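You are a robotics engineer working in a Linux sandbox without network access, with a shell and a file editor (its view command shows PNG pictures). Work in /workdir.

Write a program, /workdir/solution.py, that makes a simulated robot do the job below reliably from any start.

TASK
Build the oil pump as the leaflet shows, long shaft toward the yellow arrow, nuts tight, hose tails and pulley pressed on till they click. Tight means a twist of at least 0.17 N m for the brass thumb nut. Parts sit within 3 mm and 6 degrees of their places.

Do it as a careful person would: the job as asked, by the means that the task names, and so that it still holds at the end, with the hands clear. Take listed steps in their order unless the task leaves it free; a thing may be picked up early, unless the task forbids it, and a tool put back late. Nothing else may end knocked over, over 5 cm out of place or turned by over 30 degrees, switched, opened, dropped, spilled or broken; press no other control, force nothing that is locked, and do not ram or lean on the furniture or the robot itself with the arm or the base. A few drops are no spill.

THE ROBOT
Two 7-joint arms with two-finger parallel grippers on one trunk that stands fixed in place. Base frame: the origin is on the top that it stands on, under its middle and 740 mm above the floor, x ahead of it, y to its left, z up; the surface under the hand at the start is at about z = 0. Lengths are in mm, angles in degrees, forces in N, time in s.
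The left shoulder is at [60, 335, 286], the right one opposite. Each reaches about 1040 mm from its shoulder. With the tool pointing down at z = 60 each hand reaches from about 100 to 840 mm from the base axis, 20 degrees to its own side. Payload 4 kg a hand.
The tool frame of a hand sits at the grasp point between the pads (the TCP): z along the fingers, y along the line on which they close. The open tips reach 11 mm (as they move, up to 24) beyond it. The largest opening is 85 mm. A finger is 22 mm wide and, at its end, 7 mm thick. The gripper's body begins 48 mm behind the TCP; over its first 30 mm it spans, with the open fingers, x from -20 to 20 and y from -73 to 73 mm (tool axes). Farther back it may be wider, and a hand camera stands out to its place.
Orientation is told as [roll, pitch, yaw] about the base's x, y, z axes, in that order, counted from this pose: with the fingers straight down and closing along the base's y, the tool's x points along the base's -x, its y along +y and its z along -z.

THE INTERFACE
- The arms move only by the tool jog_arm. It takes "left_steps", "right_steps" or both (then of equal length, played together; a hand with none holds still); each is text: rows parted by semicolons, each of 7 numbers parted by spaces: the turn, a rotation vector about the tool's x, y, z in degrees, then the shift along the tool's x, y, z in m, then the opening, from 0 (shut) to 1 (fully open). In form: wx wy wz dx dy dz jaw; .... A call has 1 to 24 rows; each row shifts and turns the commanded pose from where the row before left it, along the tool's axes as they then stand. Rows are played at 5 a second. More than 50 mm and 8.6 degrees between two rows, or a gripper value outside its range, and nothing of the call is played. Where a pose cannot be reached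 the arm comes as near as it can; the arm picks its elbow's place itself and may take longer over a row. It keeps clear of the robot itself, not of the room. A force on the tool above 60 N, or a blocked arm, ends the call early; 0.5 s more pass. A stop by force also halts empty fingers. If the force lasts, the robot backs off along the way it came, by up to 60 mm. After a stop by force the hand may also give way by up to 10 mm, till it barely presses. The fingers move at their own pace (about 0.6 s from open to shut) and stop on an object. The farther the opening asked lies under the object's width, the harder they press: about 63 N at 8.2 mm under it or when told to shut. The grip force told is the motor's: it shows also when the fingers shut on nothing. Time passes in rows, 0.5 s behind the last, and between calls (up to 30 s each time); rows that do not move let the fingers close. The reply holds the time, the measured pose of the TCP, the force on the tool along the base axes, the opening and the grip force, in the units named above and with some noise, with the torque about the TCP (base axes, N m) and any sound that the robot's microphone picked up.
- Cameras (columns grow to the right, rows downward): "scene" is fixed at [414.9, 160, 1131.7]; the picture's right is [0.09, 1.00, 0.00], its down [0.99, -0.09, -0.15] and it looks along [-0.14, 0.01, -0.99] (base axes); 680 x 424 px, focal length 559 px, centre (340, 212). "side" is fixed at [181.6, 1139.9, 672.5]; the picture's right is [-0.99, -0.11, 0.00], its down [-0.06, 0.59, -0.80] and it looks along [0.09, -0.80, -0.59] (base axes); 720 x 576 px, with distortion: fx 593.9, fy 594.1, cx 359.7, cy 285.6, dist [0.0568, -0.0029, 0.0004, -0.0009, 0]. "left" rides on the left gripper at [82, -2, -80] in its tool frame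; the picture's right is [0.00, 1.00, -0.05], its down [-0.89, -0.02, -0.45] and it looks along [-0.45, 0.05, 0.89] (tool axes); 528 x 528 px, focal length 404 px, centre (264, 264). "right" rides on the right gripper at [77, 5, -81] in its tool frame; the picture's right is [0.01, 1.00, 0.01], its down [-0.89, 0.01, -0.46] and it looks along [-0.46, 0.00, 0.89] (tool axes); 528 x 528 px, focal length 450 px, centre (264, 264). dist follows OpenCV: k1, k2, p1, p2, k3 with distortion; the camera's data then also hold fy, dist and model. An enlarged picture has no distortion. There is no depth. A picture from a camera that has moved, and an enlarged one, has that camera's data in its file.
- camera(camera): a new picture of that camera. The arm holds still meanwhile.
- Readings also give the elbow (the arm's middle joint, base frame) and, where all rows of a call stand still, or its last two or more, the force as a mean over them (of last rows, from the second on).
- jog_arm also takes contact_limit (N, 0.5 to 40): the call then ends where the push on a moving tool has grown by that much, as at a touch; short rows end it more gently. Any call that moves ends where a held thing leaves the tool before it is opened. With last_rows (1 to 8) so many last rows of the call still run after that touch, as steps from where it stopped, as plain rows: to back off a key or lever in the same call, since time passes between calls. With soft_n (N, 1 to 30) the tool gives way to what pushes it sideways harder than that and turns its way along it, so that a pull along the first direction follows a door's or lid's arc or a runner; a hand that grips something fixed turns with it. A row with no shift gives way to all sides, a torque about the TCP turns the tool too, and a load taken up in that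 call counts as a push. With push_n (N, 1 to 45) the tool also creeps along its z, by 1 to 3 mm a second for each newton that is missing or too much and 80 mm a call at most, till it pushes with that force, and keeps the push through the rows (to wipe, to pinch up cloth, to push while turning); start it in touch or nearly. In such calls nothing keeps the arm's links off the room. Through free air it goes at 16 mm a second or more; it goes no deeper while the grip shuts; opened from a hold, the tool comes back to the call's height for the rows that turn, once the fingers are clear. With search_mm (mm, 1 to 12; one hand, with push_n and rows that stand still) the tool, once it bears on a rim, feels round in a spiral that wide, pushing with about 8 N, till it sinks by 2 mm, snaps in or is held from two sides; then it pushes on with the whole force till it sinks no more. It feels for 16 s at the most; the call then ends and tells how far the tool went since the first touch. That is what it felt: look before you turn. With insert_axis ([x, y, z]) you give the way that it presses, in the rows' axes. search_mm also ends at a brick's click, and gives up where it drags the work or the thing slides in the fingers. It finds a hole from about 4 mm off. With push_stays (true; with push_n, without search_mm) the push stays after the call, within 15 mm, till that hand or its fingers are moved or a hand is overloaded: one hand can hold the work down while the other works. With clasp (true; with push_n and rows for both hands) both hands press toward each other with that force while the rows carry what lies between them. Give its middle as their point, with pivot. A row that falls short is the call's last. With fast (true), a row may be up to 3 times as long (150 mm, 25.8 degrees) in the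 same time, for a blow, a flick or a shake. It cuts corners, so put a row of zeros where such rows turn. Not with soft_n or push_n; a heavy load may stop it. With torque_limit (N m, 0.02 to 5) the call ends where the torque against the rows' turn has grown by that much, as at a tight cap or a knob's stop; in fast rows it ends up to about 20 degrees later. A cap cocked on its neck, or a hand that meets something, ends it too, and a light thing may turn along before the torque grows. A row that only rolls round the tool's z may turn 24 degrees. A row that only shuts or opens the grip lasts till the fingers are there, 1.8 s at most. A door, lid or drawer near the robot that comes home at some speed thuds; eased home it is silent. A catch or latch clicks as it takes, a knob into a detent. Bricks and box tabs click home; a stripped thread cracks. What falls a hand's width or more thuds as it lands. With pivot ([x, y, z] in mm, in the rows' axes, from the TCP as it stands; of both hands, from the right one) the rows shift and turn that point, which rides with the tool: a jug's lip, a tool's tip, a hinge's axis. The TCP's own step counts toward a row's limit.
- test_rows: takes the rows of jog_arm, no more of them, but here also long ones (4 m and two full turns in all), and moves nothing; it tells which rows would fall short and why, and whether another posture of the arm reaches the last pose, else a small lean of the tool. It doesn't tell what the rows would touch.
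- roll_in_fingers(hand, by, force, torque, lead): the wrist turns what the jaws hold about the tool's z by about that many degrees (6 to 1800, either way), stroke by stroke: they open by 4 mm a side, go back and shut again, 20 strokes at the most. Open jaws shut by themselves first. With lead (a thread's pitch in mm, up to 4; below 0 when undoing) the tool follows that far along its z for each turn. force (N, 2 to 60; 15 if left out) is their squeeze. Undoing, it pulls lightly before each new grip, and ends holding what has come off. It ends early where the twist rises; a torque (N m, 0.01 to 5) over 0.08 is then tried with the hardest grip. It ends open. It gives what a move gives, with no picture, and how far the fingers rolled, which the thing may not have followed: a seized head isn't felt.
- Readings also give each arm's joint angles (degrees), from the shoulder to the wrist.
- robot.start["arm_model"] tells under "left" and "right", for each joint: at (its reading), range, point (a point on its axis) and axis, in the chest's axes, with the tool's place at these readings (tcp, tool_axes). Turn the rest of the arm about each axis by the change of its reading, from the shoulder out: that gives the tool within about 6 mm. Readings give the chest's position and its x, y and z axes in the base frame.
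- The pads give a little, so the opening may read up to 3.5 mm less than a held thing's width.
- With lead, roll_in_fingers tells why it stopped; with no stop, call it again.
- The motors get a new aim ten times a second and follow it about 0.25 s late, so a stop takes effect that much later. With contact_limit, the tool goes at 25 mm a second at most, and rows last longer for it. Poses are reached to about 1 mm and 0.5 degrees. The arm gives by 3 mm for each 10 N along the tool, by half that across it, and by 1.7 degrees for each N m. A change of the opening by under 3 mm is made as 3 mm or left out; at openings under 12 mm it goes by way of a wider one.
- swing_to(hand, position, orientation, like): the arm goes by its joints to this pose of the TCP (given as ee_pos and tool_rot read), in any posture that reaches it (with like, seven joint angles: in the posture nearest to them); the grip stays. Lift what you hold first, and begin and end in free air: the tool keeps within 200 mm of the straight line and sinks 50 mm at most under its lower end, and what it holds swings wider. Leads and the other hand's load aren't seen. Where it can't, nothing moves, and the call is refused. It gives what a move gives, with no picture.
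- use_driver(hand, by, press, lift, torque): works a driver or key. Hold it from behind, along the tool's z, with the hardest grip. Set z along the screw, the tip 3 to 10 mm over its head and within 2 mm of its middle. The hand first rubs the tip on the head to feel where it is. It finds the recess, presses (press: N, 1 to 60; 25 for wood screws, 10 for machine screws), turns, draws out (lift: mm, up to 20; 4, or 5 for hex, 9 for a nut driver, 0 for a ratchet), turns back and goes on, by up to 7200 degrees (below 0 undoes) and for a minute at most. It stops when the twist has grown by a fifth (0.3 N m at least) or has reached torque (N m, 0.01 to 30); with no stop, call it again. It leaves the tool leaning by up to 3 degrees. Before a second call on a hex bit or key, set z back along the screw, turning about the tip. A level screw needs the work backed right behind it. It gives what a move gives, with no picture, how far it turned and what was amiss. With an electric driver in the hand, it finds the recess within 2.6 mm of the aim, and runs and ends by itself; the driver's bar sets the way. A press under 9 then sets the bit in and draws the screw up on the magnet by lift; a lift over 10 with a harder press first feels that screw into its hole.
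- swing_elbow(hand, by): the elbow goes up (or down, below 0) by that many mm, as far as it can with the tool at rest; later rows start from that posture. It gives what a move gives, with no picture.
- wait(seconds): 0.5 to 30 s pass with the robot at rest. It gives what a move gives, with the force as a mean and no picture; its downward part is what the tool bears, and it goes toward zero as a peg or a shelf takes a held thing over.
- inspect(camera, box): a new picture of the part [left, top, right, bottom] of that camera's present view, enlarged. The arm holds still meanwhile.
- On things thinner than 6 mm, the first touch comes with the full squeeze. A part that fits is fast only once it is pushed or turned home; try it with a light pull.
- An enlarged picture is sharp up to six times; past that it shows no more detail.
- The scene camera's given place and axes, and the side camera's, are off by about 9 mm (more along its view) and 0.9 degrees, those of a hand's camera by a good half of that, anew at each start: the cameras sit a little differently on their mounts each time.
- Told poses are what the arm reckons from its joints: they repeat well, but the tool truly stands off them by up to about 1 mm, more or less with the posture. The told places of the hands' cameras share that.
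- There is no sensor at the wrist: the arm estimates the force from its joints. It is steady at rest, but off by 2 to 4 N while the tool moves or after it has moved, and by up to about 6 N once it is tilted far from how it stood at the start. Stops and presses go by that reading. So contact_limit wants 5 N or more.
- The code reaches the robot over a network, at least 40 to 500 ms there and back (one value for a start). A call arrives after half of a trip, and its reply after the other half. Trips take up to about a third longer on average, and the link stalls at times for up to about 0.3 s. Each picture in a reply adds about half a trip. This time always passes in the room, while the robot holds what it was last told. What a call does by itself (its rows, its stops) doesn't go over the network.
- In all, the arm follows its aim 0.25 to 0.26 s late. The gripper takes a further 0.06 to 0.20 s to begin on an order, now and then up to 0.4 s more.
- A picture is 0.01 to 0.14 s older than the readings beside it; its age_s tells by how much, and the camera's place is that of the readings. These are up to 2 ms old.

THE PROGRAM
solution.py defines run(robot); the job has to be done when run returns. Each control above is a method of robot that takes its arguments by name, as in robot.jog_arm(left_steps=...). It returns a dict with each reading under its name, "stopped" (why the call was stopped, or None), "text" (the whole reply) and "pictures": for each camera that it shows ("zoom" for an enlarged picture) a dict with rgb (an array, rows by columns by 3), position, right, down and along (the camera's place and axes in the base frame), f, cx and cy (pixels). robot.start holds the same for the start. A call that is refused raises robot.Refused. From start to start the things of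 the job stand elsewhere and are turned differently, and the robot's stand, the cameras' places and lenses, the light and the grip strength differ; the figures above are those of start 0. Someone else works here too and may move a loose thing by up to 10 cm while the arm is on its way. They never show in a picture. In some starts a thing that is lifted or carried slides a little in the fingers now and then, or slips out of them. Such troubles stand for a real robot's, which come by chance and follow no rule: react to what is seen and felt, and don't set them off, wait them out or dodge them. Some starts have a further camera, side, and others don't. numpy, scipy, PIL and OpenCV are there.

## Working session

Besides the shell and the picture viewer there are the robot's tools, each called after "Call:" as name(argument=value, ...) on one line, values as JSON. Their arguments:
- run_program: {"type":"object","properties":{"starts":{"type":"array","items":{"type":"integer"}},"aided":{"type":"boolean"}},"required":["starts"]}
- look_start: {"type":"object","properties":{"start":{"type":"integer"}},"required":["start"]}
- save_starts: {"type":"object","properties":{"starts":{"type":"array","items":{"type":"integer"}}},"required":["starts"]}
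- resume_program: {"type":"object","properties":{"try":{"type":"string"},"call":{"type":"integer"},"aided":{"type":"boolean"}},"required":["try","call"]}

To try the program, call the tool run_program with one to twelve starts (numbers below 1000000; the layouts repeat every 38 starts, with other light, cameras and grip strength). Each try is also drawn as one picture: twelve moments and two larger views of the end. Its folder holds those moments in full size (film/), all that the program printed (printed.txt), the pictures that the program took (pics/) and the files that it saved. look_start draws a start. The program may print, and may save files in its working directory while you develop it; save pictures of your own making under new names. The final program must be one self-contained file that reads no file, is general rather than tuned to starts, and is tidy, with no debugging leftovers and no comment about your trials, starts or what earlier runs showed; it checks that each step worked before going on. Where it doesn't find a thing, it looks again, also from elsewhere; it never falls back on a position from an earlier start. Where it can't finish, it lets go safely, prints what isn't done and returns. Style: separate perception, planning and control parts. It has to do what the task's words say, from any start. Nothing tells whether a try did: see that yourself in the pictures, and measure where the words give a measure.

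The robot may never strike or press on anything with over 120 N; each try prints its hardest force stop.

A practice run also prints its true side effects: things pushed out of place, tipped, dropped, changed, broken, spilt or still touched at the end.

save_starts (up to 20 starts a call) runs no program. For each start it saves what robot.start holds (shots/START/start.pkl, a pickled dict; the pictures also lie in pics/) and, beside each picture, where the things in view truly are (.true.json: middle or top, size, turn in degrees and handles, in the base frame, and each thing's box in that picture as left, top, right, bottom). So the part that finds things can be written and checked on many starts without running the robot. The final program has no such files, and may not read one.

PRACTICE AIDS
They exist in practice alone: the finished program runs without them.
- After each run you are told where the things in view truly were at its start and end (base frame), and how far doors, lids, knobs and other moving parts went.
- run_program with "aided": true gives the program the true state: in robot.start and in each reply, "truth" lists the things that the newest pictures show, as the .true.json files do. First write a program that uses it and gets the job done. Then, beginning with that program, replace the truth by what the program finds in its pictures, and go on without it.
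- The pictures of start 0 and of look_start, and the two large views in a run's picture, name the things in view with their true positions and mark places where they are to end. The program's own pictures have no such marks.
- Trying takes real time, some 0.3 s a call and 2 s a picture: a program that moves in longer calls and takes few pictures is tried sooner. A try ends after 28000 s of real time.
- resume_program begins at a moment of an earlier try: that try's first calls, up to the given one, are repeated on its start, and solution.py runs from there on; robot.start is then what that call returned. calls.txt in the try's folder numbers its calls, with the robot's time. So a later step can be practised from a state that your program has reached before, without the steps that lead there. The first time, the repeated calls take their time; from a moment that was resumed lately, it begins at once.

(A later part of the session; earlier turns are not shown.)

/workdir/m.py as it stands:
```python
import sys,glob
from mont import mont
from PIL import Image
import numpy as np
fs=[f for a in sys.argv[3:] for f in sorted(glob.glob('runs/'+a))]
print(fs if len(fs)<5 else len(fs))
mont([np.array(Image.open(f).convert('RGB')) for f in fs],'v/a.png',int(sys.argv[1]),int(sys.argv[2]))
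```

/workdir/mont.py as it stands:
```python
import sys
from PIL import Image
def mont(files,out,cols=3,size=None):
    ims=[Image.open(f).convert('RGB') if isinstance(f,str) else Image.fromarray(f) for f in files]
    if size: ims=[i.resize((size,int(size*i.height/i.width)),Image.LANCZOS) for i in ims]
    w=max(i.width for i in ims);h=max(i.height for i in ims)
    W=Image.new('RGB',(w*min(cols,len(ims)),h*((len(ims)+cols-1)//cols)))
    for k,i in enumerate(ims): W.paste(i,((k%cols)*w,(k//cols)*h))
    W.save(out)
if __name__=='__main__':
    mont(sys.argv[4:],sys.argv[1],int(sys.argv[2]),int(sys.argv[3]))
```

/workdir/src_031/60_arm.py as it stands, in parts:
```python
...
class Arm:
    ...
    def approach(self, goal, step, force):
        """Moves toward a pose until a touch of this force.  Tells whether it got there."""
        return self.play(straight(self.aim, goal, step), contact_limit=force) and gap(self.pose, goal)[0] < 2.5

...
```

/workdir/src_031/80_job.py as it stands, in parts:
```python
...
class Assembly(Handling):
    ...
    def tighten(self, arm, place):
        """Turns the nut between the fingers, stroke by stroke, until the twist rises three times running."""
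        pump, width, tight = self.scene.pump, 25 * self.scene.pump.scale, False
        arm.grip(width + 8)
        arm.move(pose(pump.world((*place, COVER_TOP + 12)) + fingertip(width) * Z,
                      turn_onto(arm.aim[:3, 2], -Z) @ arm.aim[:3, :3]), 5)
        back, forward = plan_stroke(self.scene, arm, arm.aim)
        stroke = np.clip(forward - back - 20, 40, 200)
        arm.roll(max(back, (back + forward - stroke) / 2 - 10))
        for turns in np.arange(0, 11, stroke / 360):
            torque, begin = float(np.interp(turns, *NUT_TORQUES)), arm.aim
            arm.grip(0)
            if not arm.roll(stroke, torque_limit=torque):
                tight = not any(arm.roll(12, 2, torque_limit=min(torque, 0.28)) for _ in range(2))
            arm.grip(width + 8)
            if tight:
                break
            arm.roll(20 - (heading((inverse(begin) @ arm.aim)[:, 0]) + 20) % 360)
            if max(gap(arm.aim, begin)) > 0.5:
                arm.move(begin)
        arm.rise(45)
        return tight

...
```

```bash
cd /workdir; L(){ awk -v a=$2 -v b=$3 '{n=substr($2,2)+0} n>=a && n<=b' runs/031_start$1/log.txt | cut -d' ' -f2- | sed 's/, /,/g; s/  */ /g; s/torque_limit/tl/; s/contact_limit/cl/; s/ M \[[^]]*\]//; s/{.position.*like.:/like/; s/stopped in row/STOP/; s/(.* hand): the force on the tool changed.*/touch/' | cut -c1-175; echo; }; declare -f L > L.sh; L 1285 262 335; L 1259 580 593; L 1259 197 203
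```

```text
#262 jog_ l 8 {'cl': 8} t 477.8 [273.2,-238.0,74.2] [0.1,0.3,107.8] F [1.4,2.6,1.1] o 10.8 71.8 q3 -13.8 
#262 lowered True [-18.04 0.26 -12.45]
#263 jog_ l 1 t 478.6 [273.1,-237.7,74.2] [0.0,0.2,107.8] F [1.3,1.8,-2.0] o 10.8 72.6 q3 -13.7 
#264 jog_ l 1 t 480.1 [273.1,-238.1,74.4] [0.0,0.2,107.8] F [1.0,1.8,-0.6] o 19.2 0.2 q3 -13.7 
#265 jog_ l 4 t 481.6 [273.0,-238.4,119.9] [0.0,0.3,107.8] F [-0.8,0.0,0.1] o 19.2 0.1 q3 -14.3 
#266 pump [-0.15 0.2 0.07] score 0.807
#266 seated short gear [ 0.07 -0.02 0.7 ] [ 0.07 0.59 -1.11] score 0.88
#266 ===== cover (0,0)
#266 chosen left cost 21.86 direct True open 71.165 width 57.165 tilt 0.002 [398.27 -40.67 8.81]
#267 jog_ l 9 t 484.8 [398.9,-40.7,118.2] [-0.1,0.2,98.9] F [-1.0,1.3,-2.2] o 71.3 0.0 q3 -17.7 
#268 recognise cover -> cover [ 1.6 -1.22 -0.12] ang 179.797 tilt 0.004 score 0.671
#268 PRINT Trying again: the pump cover had been mistaken.
#268 chosen left cost 25.944 direct True open 71.165 width 57.165 tilt 0.004 [399.87 -41.88 8.35]
#269 jog_ l 3 t 486.7 [399.6,-42.2,118.1] [-0.1,0.1,99.4] F [0.4,0.9,0.2] o 71.3 0.1 q3 -17.5 
#270 recognise cover -> cover [ 0.14 0.11 -0.12] ang 0.051 tilt 0.006 score 0.672
#271 jog_ l 2 {'cl': 12} t 489.1 [400.0,-41.8,82.6] [-0.1,0.1,99.4] F [-0.6,2.2,-0.4] o 71.3 0.1 q3 -16.6 
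#272 jog_ l 11 {'cl': 9} t 491.9 [400.0,-41.7,27.5] [-0.1,0.1,99.4] F [-1.1,1.1,-1.4] o 71.3 0.1 q3 -14.8 
#273 jog_ l 1 t 493.6 [400.2,-41.7,27.7] [-0.1,0.1,99.4] F [0.1,2.5,1.7] o 57.4 70.3 q3 -14.8 
#274 held False [-0.57 0.13 0.34] [0.05 0.27 0.03] score 0.556
#274 held False [-0.11 0.02 0.29] [ 0.05 0.27 -0.04] score 0.556
#275 jog_ l 6 t 495.9 [400.3,-41.9,52.6] [-0.1,0.1,99.4] F [0.8,2.2,-1.8] o 57.4 70.7 q3 -15.7 
#276 jog_ l 3 t 497.3 [400.0,-42.3,182.8] [-0.1,0.1,99.4] F [-0.2,1.5,-2.0] o 57.4 70.3 q3 -19.1 
#277 swin l 1 like [68.6,44.2,0.0,63.5,-0.1,72.2,115.9]} t 502.7 [274.8,-223.5,182.2] [-0.4,0.2,-4.5] F [0.2,2.5,-2.4] o 56.7 67.7 q3 -2.6 
#278 jog_ l 3 t 504.0 [274.4,-222.9,146.7] [-0.4,0.2,-4.4] F [-0.1,2.5,-1.8] o 56.7 67.9 q3 -3.0 
#279 held True [-2.24 -0.35 -0.86] [-0.02 -0.99 -0.05] score 0.316
#280 jog_ l 3 t 527.1 [272.2,-222.2,132.6] [0.1,0.8,-4.4] F [0.4,1.5,-2.0] o 56.7 67.9 q3 -3.3 
#281 pump [-0. -0.04 0.06] score 0.739
#282 jog_ l 1 {'cl': 10} t 528.6 [272.5,-222.4,127.9] [0.0,1.3,-4.4] F [-0.6,1.7,-2.3] o 56.7 67.5 q3 -3.6 
#283 jog_ l 18 {'cl': 8} t 532.0 [273.3,-222.9,96.3] [-0.2,1.2,-4.4] F [-0.7,1.5,-2.0] o 56.7 67.9 q3 -4.0 STOP 14 touch
#284 jog_ l 24 t 537.4 [273.0,-222.1,96.0] [-0.3,1.0,-4.7] F [-0.7,0.0,2.8] o 56.7 66.9 q3 -4.6 
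#285 jog_ l 1 t 538.3 [273.0,-222.0,95.9] [-0.3,1.1,-4.6] F [0.2,0.4,2.8] o 56.7 66.6 q3 -4.6 
#286 jog_ l 8 {'cl': 8} t 539.5 [273.1,-222.4,95.9] [-0.2,1.1,-4.6] F [0.1,0.3,-0.8] o 56.7 66.6 q3 -4.7 STOP 3 touch
#287 jog_ l 24 t 544.9 [272.8,-221.7,95.6] [-0.3,0.9,-4.8] F [1.5,1.9,1.6] o 56.7 65.0 q3 -5.2 
#288 jog_ l 1 t 545.8 [272.9,-221.5,95.7] [-0.3,0.9,-4.8] F [-0.1,2.0,-0.1] o 56.4 65.1 q3 -5.2 
#289 jog_ l 8 {'cl': 8} t 547.0 [272.8,-222.1,95.4] [-0.2,0.9,-4.7] F [-0.4,2.2,-2.9] o 56.4 64.7 q3 -5.4 STOP 3 touch
#290 jog_ l 24 t 552.5 [271.8,-221.8,95.2] [-0.3,1.0,-4.9] F [-0.7,2.6,3.2] o 56.1 61.9 q3 -6.2 
#291 jog_ l 1 t 553.4 [271.9,-221.4,95.2] [-0.2,1.1,-4.8] F [-0.2,1.8,-1.6] o 56.1 61.7 q3 -6.2 
#292 jog_ l 8 {'cl': 8} t 554.7 [271.8,-222.0,95.2] [-0.2,1.1,-4.8] F [-0.6,2.4,-1.0] o 56.1 61.8 q3 -6.4 STOP 4 touch
#292 lowered False [ 0.27 0.99 40.26]
#293 jog_ l 8 t 557.0 [272.8,-222.1,145.2] [-0.2,1.0,-4.8] F [0.0,-0.2,-3.0] o 56.1 61.4 q3 -7.2 
#294 jog_ l 3 t 558.2 [272.8,-222.2,145.6] [-0.2,1.0,-4.8] F [0.1,-0.3,-3.0] o 56.1 61.2 q3 -7.2 
#295 held True [-0.9 -0.27 -0.57] [-0.01 -2.79 5.3 ] score 0.285
#296 jog_ l 3 t 580.2 [272.8,-222.2,145.5] [-0.2,1.0,-4.8] F [0.0,-0.3,-2.9] o 56.1 61.6 q3 -7.2 
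#297 held True [-0.68 -0.28 -0.87] [-0.23 -3.05 4.62] score 0.248
#297 PRINT Trying again: the pump cover did not go in.
#297 put down
#298 jog_ l 1 t 603.5 [273.3,-222.1,185.9] [-0.2,1.1,-4.8] F [0.7,1.3,-2.2] o 56.1 61.2 q3 -7.8 
#299 swin l 1 like [24.5,24.5,0.0,98.8,1.2,56.2,-55.2]} t 612.8 [461.9,150.9,186.6] [0.0,1.0,-150.1] F [-0.2,1.0,-1.8] o 56.1 61.4 q3 0.7 
#300 jog_ l 5 t 614.4 [461.3,151.1,52.2] [0.0,0.9,-150.1] F [0.4,0.6,-2.1] o 56.1 61.5 q3 1.0 
#301 held True [ 0.07 0.14 -0.74] [-0.5 1.46 4.33] score 0.237
#302 jog_ l 3 {'cl': 9} t 625.1 [462.7,151.3,39.1] [0.0,0.9,-150.1] F [-0.7,1.0,-1.8] o 56.1 60.7 q3 1.0 
#303 jog_ l 8 {'cl': 6} t 627.6 [462.4,150.9,26.6] [0.0,0.9,-150.1] F [-0.4,1.6,-1.3] o 56.1 61.4 q3 1.1 STOP 8 touch
#304 jog_ l 1 t 628.7 [462.6,150.8,26.9] [0.0,1.0,-150.1] F [-0.4,1.1,-0.1] o 64.5 0.0 q3 1.1 
#305 jog_ l 4 t 630.1 [463.1,150.4,72.2] [0.0,1.0,-150.1] F [-0.4,0.9,-1.7] o 64.5 0.0 q3 1.3 
#305 chosen left cost 25.388 direct True open 71.165 width 57.165 tilt 0.0 [460. 150. 8.67]
#306 jog_ l 3 t 631.7 [463.0,150.5,186.6] [0.0,1.0,-150.1] F [-0.3,-0.2,-0.9] o 71.3 0.0 q3 1.6 
#307 swin l 1 like [24.1,24.7,0.0,98.5,-0.0,56.8,126.1]} t 641.5 [459.7,150.0,186.5] [-0.1,-0.1,29.9] F [0.2,0.0,-1.1] o 71.3 0.0 q3 -3.4 
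#308 jog_ l 4 t 642.9 [459.6,150.2,118.0] [0.0,0.0,29.9] F [0.3,1.3,-0.8] o 71.3 0.0 q3 -2.1 
#309 recognise cover -> cover [ 2.2 0.25 -0.07] ang 13.11 tilt 0.002 score 0.651
#310 jog_ l 2 {'cl': 12} t 645.8 [461.8,150.3,82.5] [0.1,0.0,16.9] F [0.1,2.2,-0.3] o 71.3 0.1 q3 -5.8 
#311 jog_ l 11 {'cl': 9} t 648.6 [462.0,150.4,27.9] [0.1,0.0,16.9] F [-0.3,2.0,-0.6] o 71.3 0.1 q3 -5.3 
#312 jog_ l 1 t 650.4 [462.1,150.3,28.3] [0.0,0.0,16.9] F [1.3,0.8,-0.7] o 57.4 70.3 q3 -5.3 
#313 held False [-0.3 0.06 0.75] [ 0.22 0.02 -0.14] score 0.573
#313 held False [-0.31 -0.09 0.69] [ 0.23 0.02 -0.05] score 0.573
#314 jog_ l 6 t 652.6 [462.3,150.1,53.9] [0.0,0.0,16.9] F [-0.6,-0.2,-4.0] o 57.4 71.0 q3 -4.9 
#315 jog_ l 3 t 654.0 [462.3,149.9,183.6] [0.1,0.0,16.9] F [-0.8,-0.1,-2.7] o 57.4 70.6 q3 -6.1 
#316 swin l 1 like [68.6,44.2,0.0,63.4,-0.0,72.3,-64.0]} t 664.9 [275.3,-222.2,182.4] [-0.1,-0.1,175.2] F [0.3,1.6,-2.2] o 57.4 70.3 q3 0.1 
#317 jog_ l 3 t 666.1 [274.8,-222.6,146.8] [-0.1,-0.1,175.2] F [-0.3,2.1,-1.6] o 57.4 70.6 q3 0.1 
#318 held True [-0.05 -0.07 -0.05] [-0.03 0.03 0.05] score 0.521
#319 jog_ l 3 t 670.7 [275.0,-221.8,133.8] [-0.2,-0.1,175.2] F [0.1,0.6,-2.6] o 57.4 70.4 q3 0.1 
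#320 pump [-0.03 0.07 0.11] score 0.823
#321 jog_ l 1 {'cl': 10} t 671.9 [275.1,-222.7,129.2] [-0.1,-0.1,175.6] F [-0.1,1.3,-2.5] o 57.4 70.7 q3 0.2 
#322 jog_ l 18 {'cl': 8} t 676.2 [275.5,-222.6,78.7] [0.3,0.0,175.6] F [-0.6,3.0,4.7] o 57.4 70.6 q3 0.1 
#322 lowered True [-0.13 -0.52 21.3 ]
#323 jog_ l 1 t 677.0 [275.5,-222.6,78.7] [0.3,0.0,175.6] F [-0.6,1.7,0.6] o 57.4 69.6 q3 0.1 
#324 jog_ l 1 t 678.1 [275.3,-222.7,77.4] [0.3,-0.1,175.6] F [0.2,0.3,0.1] o 65.7 0.0 q3 0.1 
#325 jog_ l 4 t 679.5 [275.6,-223.3,121.5] [0.3,-0.1,175.6] F [0.2,0.5,-0.4] o 65.7 0.0 q3 0.2 
#326 pump [ 0.06 0.08 -0.01] score 0.801
#326 seated cover [-0.21 0.17 0.38] [-0.11 0.12 0.16] score 0.594
#326 ===== nut (50,34)
#326 chosen right cost 31.81 direct True open 37.125 width 23.125 tilt 0.0 [ 363.46 -498.92 6.48]
#327 jog_ l 16 t 686.4 [425.2,233.2,368.8] [0.3,-0.2,-114.7] F [-0.5,1.8,-0.2] o 65.7 0.0 q3 21.0 
#328 jog_ l 2 t 687.4 [427.0,231.6,369.9] [-0.1,0.1,-115.1] F [0.6,-0.4,-0.7] o 65.7 0.1 q3 20.9 
#329 jog_ r 14 t 690.9 [362.7,-497.8,120.9] [0.1,-0.1,135.2] F [2.6,0.1,0.7] o 37.2 0.0 q3 -16.7 
#330 recognise nut -> nut [0.52 0.36 0.01] ang 0.014 tilt 0.0 score 0.9
#331 jog_ r 2 {'cl': 12} t 693.3 [364.3,-499.1,84.2] [-0.2,0.1,135.1] F [1.8,-0.3,2.2] o 37.2 0.1 q3 -14.5 
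#332 jog_ r 11 {'cl': 9} t 696.1 [364.1,-499.1,29.0] [-0.2,0.1,135.1] F [0.6,0.2,1.4] o 37.2 0.0 q3 -9.8 
#333 jog_ r 1 t 697.4 [364.1,-499.1,29.3] [-0.2,0.1,135.1] F [0.6,-0.1,1.8] o 22.9 71.6 q3 -9.8 
#334 held False [ 0.51 0.12 -1. ] [-0.01 0.48 -0.01] score 0.842
#334 held False [ 0.87 0.02 -0.96] [-0. 0.49 -0. ] score 0.842
#335 jog_ r 6 t 699.5 [364.2,-499.3,53.8] [-0.2,0.1,135.1] F [0.9,1.1,-0.6] o 22.9 72.6 q3 -11.7 

#580 held False [ 0.29 -0.24 -0.47] [-0.37 0.47 1.74] score 0.704
#581 jog_ r 6 t 1431.0 [726.9,-288.1,49.5] [-0.4,36.2,-166.1] F [-3.1,0.2,2.5] o 12.1 61.7 q3 -15.5 
#582 jog_ r 4 t 1432.7 [725.9,-287.5,211.0] [-0.4,36.2,-166.2] F [-3.2,1.3,1.4] o 12.1 62.1 q3 6.1 
#583 REFUSED swing_to it found no way there; nothing moved
#584 swin r 1 like [-1.7,34.2,3.0,93.4,-83.5,9.9,49.0]} t 1436.5 [785.7,-330.2,249.4] [-39.3,36.9,133.4] F [-4.3,1.2,2.8] o 12.1 61.6 q3 -1.2 
#585 REFUSED swing_to it found no way there; nothing moved
#586 swin r 1 like [-5.6,34.8,-0.6,94.5,-109.3,2.1,54.0]} t 1438.9 [783.0,-382.3,238.8] [-46.3,25.1,109.7] F [-4.5,-0.3,1.7] o 12.1 61.9 q3 -0.2 
#587 swin r 1 like [-6.8,35.4,0.0,95.4,-135.0,-3.6,57.4]} t 1441.3 [760.0,-425.5,211.5] [-45.7,10.8,89.9] F [-3.0,0.5,1.4] o 12.1 62.0 q3 -0.8 
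#588 REFUSED swing_to it found no way there; nothing moved
#589 REFUSED swing_to it found no way there; nothing moved
#590 REFUSED swing_to it found no way there; nothing moved
#591 jog_ r 19 t 1446.9 [416.0,-287.0,125.6] [-3.7,-60.3,99.9] F [-4.4,0.5,0.4] o 12.1 61.5 q3 -16.0 
#592 held True [ 0.2 -0.08 0.15] [ 0.13 -0.04 -0.52] score 0.676
#593 jog_ r 3 t 1450.2 [416.3,-287.0,112.0] [-3.1,-60.5,99.2] F [-4.8,0.4,0.4] o 12.1 61.4 q3 -15.7 

#197 swin l 1 like [59.7,59.4,0.0,35.0,-0.1,85.3,-21.0]} t 380.7 [399.7,-256.0,167.4] [0.2,0.5,141.4] F [-1.1,-1.2,-3.2] o 24.8 61.9 q3 0.8 
#198 jog_ l 3 t 382.1 [399.5,-256.0,120.0] [0.1,0.4,141.4] F [0.7,-2.9,-1.5] o 24.8 61.1 q3 0.6 
#199 held True [ 0.28 -0.27 -0.53] [-0. 0.31 0.15] score 0.915
#200 jog_ l 3 t 384.0 [399.9,-256.6,107.0] [0.1,-0.2,141.4] F [1.0,-1.5,-2.1] o 24.8 61.4 q3 0.6 
#201 pump [0. 0. 0.] score 0.0
#202 jog_ l 2 {'cl': 10} t 385.8 [399.6,-256.2,102.0] [0.1,0.1,141.4] F [2.1,-1.8,-2.7] o 24.8 62.0 q3 0.6 
#203 jog_ l 15 {'cl': 8} t 390.0 [399.4,-256.0,60.4] [0.1,0.2,141.4] F [0.6,-3.2,1.2] o 24.8 61.6 q3 0.5 STOP 15 touch
```

```bash
cd /workdir; for s in 1255 1278; do grep -E "q3 -?(5[5-9]|[6-9][0-9])\." runs/031_start$s/log.txt | awk '{printf "%s ",$2}'; echo; done; python3 m.py 3 640 '031_start1285/d279_*' '031_start1285/d295_*' '031_start1285/d301_*' '031_start1259/d201_*' '031_start1272/d242_*seat*' '031_start1270/d618_*'
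```

```text
#23 
#26 
6
```

View /workdir/v/a.png

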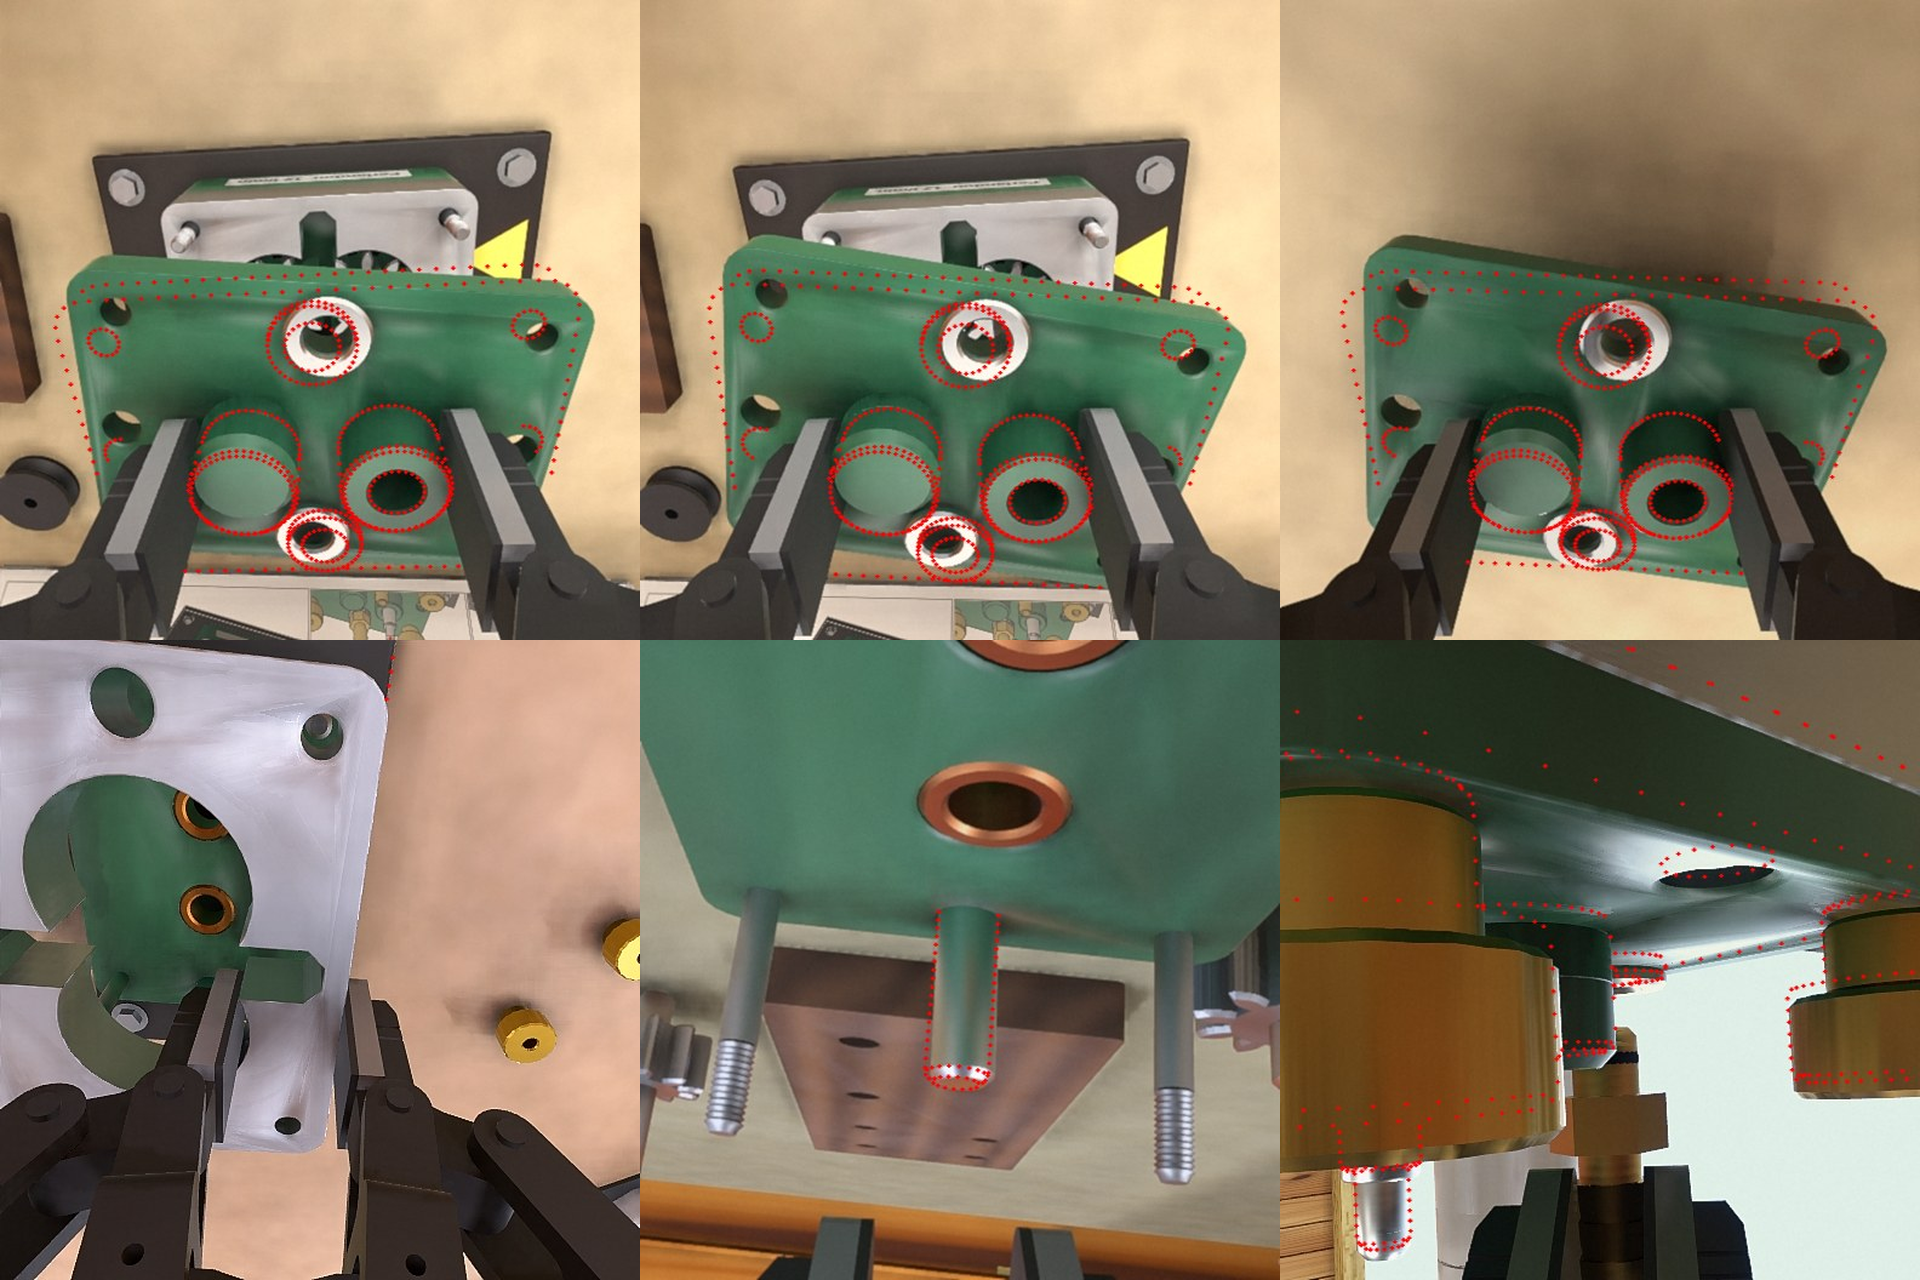

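```bash
cd /workdir && ls && wc -l src/*.py && cat src/28_measure.py
```

```text
L.sh
build.py
calls.pkl
core.py
dev
ed.py
hl.sh
lg.sh
log.txt
m.py
mont.py
pics
runs
shots
solution.py
src
src_025_026
src_029
src_031
start0
truthlib.py
v
   119 src/00_head.py
   170 src/10_shape.py
   287 src/15_parts.py
   175 src/20_view.py
   106 src/22_bench.py
   143 src/25_fit.py
   217 src/28_measure.py
   195 src/30_detect.py
   114 src/40_kin.py
    88 src/45_path.py
   489 src/50_plan.py
   223 src/60_arm.py
   155 src/70_cell.py
   416 src/80_job.py
  2897 total
PADS = pose(17 * Z)           # their middle, in the tool's frame
HELD_REACHES = (2.5, 1.5, 0.8, 0.4, 0.25)


def refit(body, views, spread, reaches, others=(), about=None):
    """The body at the pose that suits the views; `spread` is its freedom in the frame `about`."""
    about = pose(body.middle) if about is None else about
    relative = inverse(about) @ body.pose

    def arrange(change):
        moved = body.at(about @ nudge(change) @ relative)
        return [(moved, view) for view in views]

    found = arrange(fit_edges(arrange, spread, reaches, others))[0][0]
    shares, counts = np.array([edge_support(found, view, others) for view in views]).T
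    found.score = float(shares @ counts / max(counts.sum(), 12))
    return found


def best(bodies):
    return max(bodies, key=lambda body: body.score)


def locate_base(view, rough, scales):
    """The pump's base in one view, from a pose that may be off by 30 mm and 12 degrees."""
    edges = EdgeField(view, rough.middle, 170, 0.6)
    guess = best(edges.slide(Body("base", rough.pose @ pose(rotation=turn(Z * yaw)), scale, shape=rough.shape), 30)
                 for yaw in range(-12, 13, 2) for scale in scales)
    return refit(guess, [view], (3, 3, 10, 1, 1, 2), (3, 2, 1.2, 0.8))


def locate_pads(view, pads):
    """The pads where they seem to be if the camera sat as told."""
    edges = EdgeField(view, pads.middle, 50, 2.5)
    sight = unit(pads.middle - view.eye)
    guesses = [edges.slide(pads.at(shifted(pads.pose, sight * depth)), 14) for depth in range(-20, 21, 4)]
    return refit(best(guesses), [view], (4, 4, 4, 0.5, 0.5, 0.5), (1.5, 1, 0.6, 0.3))


def calibrate(views, rough, pads_view, pads, height_doubt):
    """The base, and how the hand's camera really sits, from views round the base and one of the pads."""
    sightings = [locate_base(view, rough, (0.9, 0.925, 0.95, 0.975, 1.0, 1.03)) for view in views]
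    sightings.append(locate_pads(pads_view, pads))
    spread = np.r_[30, 30, height_doubt, 10, 0.04, 5, 5, 5, 0.5, 0.5, 0.5, np.full(3 * len(views), 0.15)]

    def arrange(values):
        base = Body("base", rough.pose @ pose(values[:3], turn(Z * values[3])), rough.scale + values[4])
        correction = nudge(values[5:11])
        pairs = [(base, view.seen_from(shifted(view.told @ correction, wobble)))
                 for view, wobble in zip(views, values[11:].reshape(-1, 3))]
        return pairs + [(pads, pads_view.seen_from(pads_view.told @ correction))]

    def misses(values):
        pixels = [view.project(body.world(seen.shape.edges[::20, :3]))
                  - raw.project(seen.world(seen.shape.edges[::20, :3]))
                  for (body, view), raw, seen in zip(arrange(values), views + [pads_view], sightings)
                  if seen.score > 0.4]
        return np.concatenate([miss.ravel() for miss in pixels] + [values / spread])

    begin = least_squares(misses, 0 * spread, x_scale=spread, loss="soft_l1", max_nfev=60).x
    values = fit_edges(arrange, spread, (1, 0.7, 0.4, 0.3), begin=begin)
    base = arrange(values)[0][0]
    base.score = min(edge_support(*pair)[0] for pair in arrange(values))
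    return base, nudge(values[5:11])


def resting(body, height):
    """The body raised or lowered until it touches a level support."""
    return body.at(shifted(body.pose, Z * (height - body.skin[:, 2].min())))


def overturned(body, axis):
    """The body turned by half a turn about one of its own axes, through its middle."""
    middle = pose(body.shape.middle * body.scale)
    return body.at(body.pose @ middle @ pose(rotation=turn(axis * 180)) @ inverse(middle))


def is_upright(body):
    return abs(body.axis[2]) > 0.999


def measure_loose(body, views, others, doubt=0.0):
    """A resting thing measured anew; it may be `doubt` mm from where it was thought to be."""
    if doubt:
        edges = EdgeField(views[-1], body.middle, body.reach + doubt + 4, 60 / (body.reach + 15))
        body = edges.slide(body, doubt, others)
    if body.kind == "block":
        body = refit(body, views, (6, 6, 0.1, 0.02, 0.02, 4), (12, 8, 6), others)
    reaches = (4, 2.5, 1.5, 0.8, 0.4) if body.reach > 60 else (2, 1.2, 0.7, 0.4)
    if is_upright(body):
        return refit(body, views, (2, 2, 0.1, 0.02, 0.02, 4), reaches, others)
    about = pose(body.middle, turn_onto(Z, body.axis) @ turn(Z * heading(body.axis)))
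    found = refit(body, views, (0.3, 2, 2, 4, 1, 5), reaches, others, about)
    slip = views[-1].at_height(views[-1].project(found.middle), body.middle[2]) - found.middle
    return found.at(shifted(found.pose, slip))


def measure_propped(flange, view):
    """A flange that has fallen onto something, from the place on the bench where it seems to lie."""
    edges, guesses = EdgeField(view, flange.middle, flange.reach + 55, 0.55), []
    for rise, lean, yaw in itertools.product((10, 35, 60), leans(12, 26), range(0, 180, 6)):
        middle = view.at_height(view.project(flange.middle), flange.middle[2] + rise)
        guess = flange.at(pose(middle, lean @ turn(Z * yaw)) @ shifted(flange.pose, -flange.middle))
        guesses.append(edges.slide(guess, 30))
    found = best(refit(guess, [view], (4, 4, 12, 6, 6, 4), (5, 3, 2, 1.2, 0.7))
                 for guess in sorted(guesses, key=lambda guess: -guess.score)[:20])
    return best(refit(guess, [view], (2, 2, 4, 2, 2, 2), (1.2, 0.7)) for guess in (found, overturned(found, Z)))


def oriented(pulley, view):
    """The pulley the way round that the view shows: its bore has a chamfer on the underside alone."""
    sight = view.eye - pulley.middle
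    facing = pulley if pulley.axis @ sight > 0 else overturned(pulley, X)
    if angle_between(facing.axis, sight) > 72:
        return pulley
    rings = facing.world([circle(radius, 16, count=36) for radius in (4.65, 5.7)])
    chamfer, face = sample(view.smooth(1.0), view.project(rings)).sum(-1)
    return overturned(facing, X) if np.median(abs(chamfer / face - 1)) > 0.1 else facing


def recognise(body, view, others):
    """What a close view shows in the place of a body seen from afar: that, or what is easily taken for it."""
    floor = body.skin[:, 2].min()
    guesses = [body]
    if body.kind in GEARS and is_upright(body):
        guesses = [resting(Body(kind, body.pose, body.scale), floor) for kind in GEARS]
    elif body.kind == "cover":
        guesses.append(overturned(body, Z))
    elif body.kind in ("nut", "hose tail") and is_upright(body):
        guesses.append(overturned(body, X))
    if body.kind == "hose tail":
        guesses += [resting(guess.at(guess.pose @ pose(rotation=turn(Z * 30))), floor) for guess in guesses]
    found = max((measure_loose(guess, [view], others, doubt) for guess in guesses for doubt in (0, 9)),
                key=lambda seen: seen.score + 0.04 * (seen.kind == body.kind))
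    if found.score < 0.6 and (not is_upright(body) or PARTS[body.kind].period >= 180):
        found = best([found] + [measure_loose(body.at(spun(body.pose, body.middle, angle)), [view], others, 14)
                                for angle in range(-20, 21, 4)])
    if body.kind == "dowel" and is_upright(body):
        top = found.middle + Z * (found.middle[2] - floor)
        unsunk = view.at_height(view.project(top), top[2] + BLOCK_SOCKET * body.scale) - top
        found = best([found, measure_loose(found.at(shifted(found.pose, unsunk)), [view], others)])
    propped = refit(found, [view], (3, 3, 3, 6, 6, 6), (2, 1.5, 1, 0.7, 0.4), others)
    distance, angle = np.linalg.norm(propped.middle - found.middle), angle_between(propped.axis, found.axis)
    if propped.score > found.score + 0.08 and (distance > 3 or angle > 4):
        found = propped
    found.score = max(found.score, propped.score)
    return oriented(found, view) if found.kind == "pulley" else found


def measure_held(body, view, others, tool):
    """A part that has just been gripped measured anew: it can shift and turn between the pads."""
    return refit(body, [view], (2, 1, 2, 0.5, 3, 3), HELD_REACHES, others, tool @ PADS)


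def measure_carried(body, view, others, tool):
    """A part in the fingers measured anew.  A slide is believed the less, the longer it is and the less downward."""
    pads = tool @ PADS

    def merit(guess):
        shift = guess.middle - body.middle
        return (guess.score - 0.05 - 0.012 * (np.linalg.norm(shift) + np.linalg.norm(shift[:2]))
                - min(0.3, 0.012 * angle_between(guess.axis, body.axis)))

    sight = pose(body.middle, turn_onto(tool[:3, 2], body.middle - view.eye) @ tool[:3, :3])
    plumb = pose(pads[:3, 3], turn_onto(tool[:3, 2], -Z) @ tool[:3, :3])
    kept = refit(body, [view], (1, 1, 0.03, 0.5, 0.1, 0.5), (1.2, 0.7, 0.4, 0.25), others, sight)
    sunk = refit(body, [view], (0.03, 1, 2, 1, 3, 3), HELD_REACHES, others, plumb)
    slid = max(sunk, measure_held(body, view, others, tool), key=merit)
    for enough, steps in ((0.75, 1), (0.5, 12)):
        if max(kept.score, slid.score - 0.05) < enough:
            pitches = np.arange(-steps, steps + 1) * 240 / (body.reach + 10)
            moved = [body.at(pads @ nudge((x, 0, z, 0, pitch, 0)) @ inverse(pads) @ body.pose)
                     for x, z, pitch in itertools.product(range(-9, 10, 3), range(-12, 13, 2), pitches)]
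            for guess in moved:
                guess.score = 2 * edge_support(guess, view, others, 1.0)[0]
            likeliest = sorted(moved, key=merit)[-7 - steps:]
            slid = max([slid] + [measure_held(guess, view, others, tool) for guess in likeliest], key=merit)
    strayed = np.linalg.norm((kept.middle - body.middle) @ tool[:3, ::2]) > 1
    return slid if strayed or merit(slid) > kept.score else kept


def measure_askew(seat, view, others):
    """The part as it is seen if it has stuck, leaning, at the mouth of its seat."""
    part = PARTS[seat.kind]
    guesses = [seat.at(seat.pose @ pose((part.mouth - part.home - 4) * Z, lean)) for lean in leans(8, 16, 25, 35)]
    return best(refit(guess, [view], (1, 1, 2, 8, 8, 4), (5, 3, 2, 1.2, 0.7, 0.4), others, guess.pose)
                for guess in guesses)


def measure_seated(seat, view, others):
    """The part that is seen on its seat or on its way into it."""
    part = PARTS[seat.kind]
    spins = (0, 20, 40) if seat.kind == "hose tail" else (0,)
    options = []
    for rise, spin in itertools.product(np.arange(0, min(part.mouth - part.home, 25), 3.0), spins):
        guess = seat.at(seat.pose @ pose(rise * Z, turn(Z * spin)))
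        found = refit(guess, [view], (0.15, 0.15, 2, 0.5, 0.5, 4), (2, 1.2, 0.7, 0.4), others, guess.pose)
        options.append((found.score - 0.05 * (rise > 0), found))
    if max(map(rating, options)) < 0.55:
        askew = measure_askew(seat, view, others)
        options.append((askew.score - 0.15 if askew.score > 0.55 else -1.0, askew))
    return max(options, key=rating)[1]


def is_bronze(view, points):
    """Whether the view shows metal rather than green paint at most of these points."""
    red, green, _ = sample(view.rgb, view.project(points)[None])[0].astype(float).T
    return np.mean(red > green) > 0.6


def measure_pump(pump, view, others):
    """The pump measured anew: at its known height from above, at its known distance from the side."""
    sight = unit(pump.world((0, 0, COVER_TOP)) - view.eye)
    about = pose(pump.pose[:3, 3], turn_onto(Z, Z if sight[2] < -0.6 else sight * (1, 1, 0)))
    return refit(pump, [view], (1, 1, 0.1, 0.01, 0.01, 0.03), (2, 1.5, 0.9, 0.5, 0.3), others, about)
```

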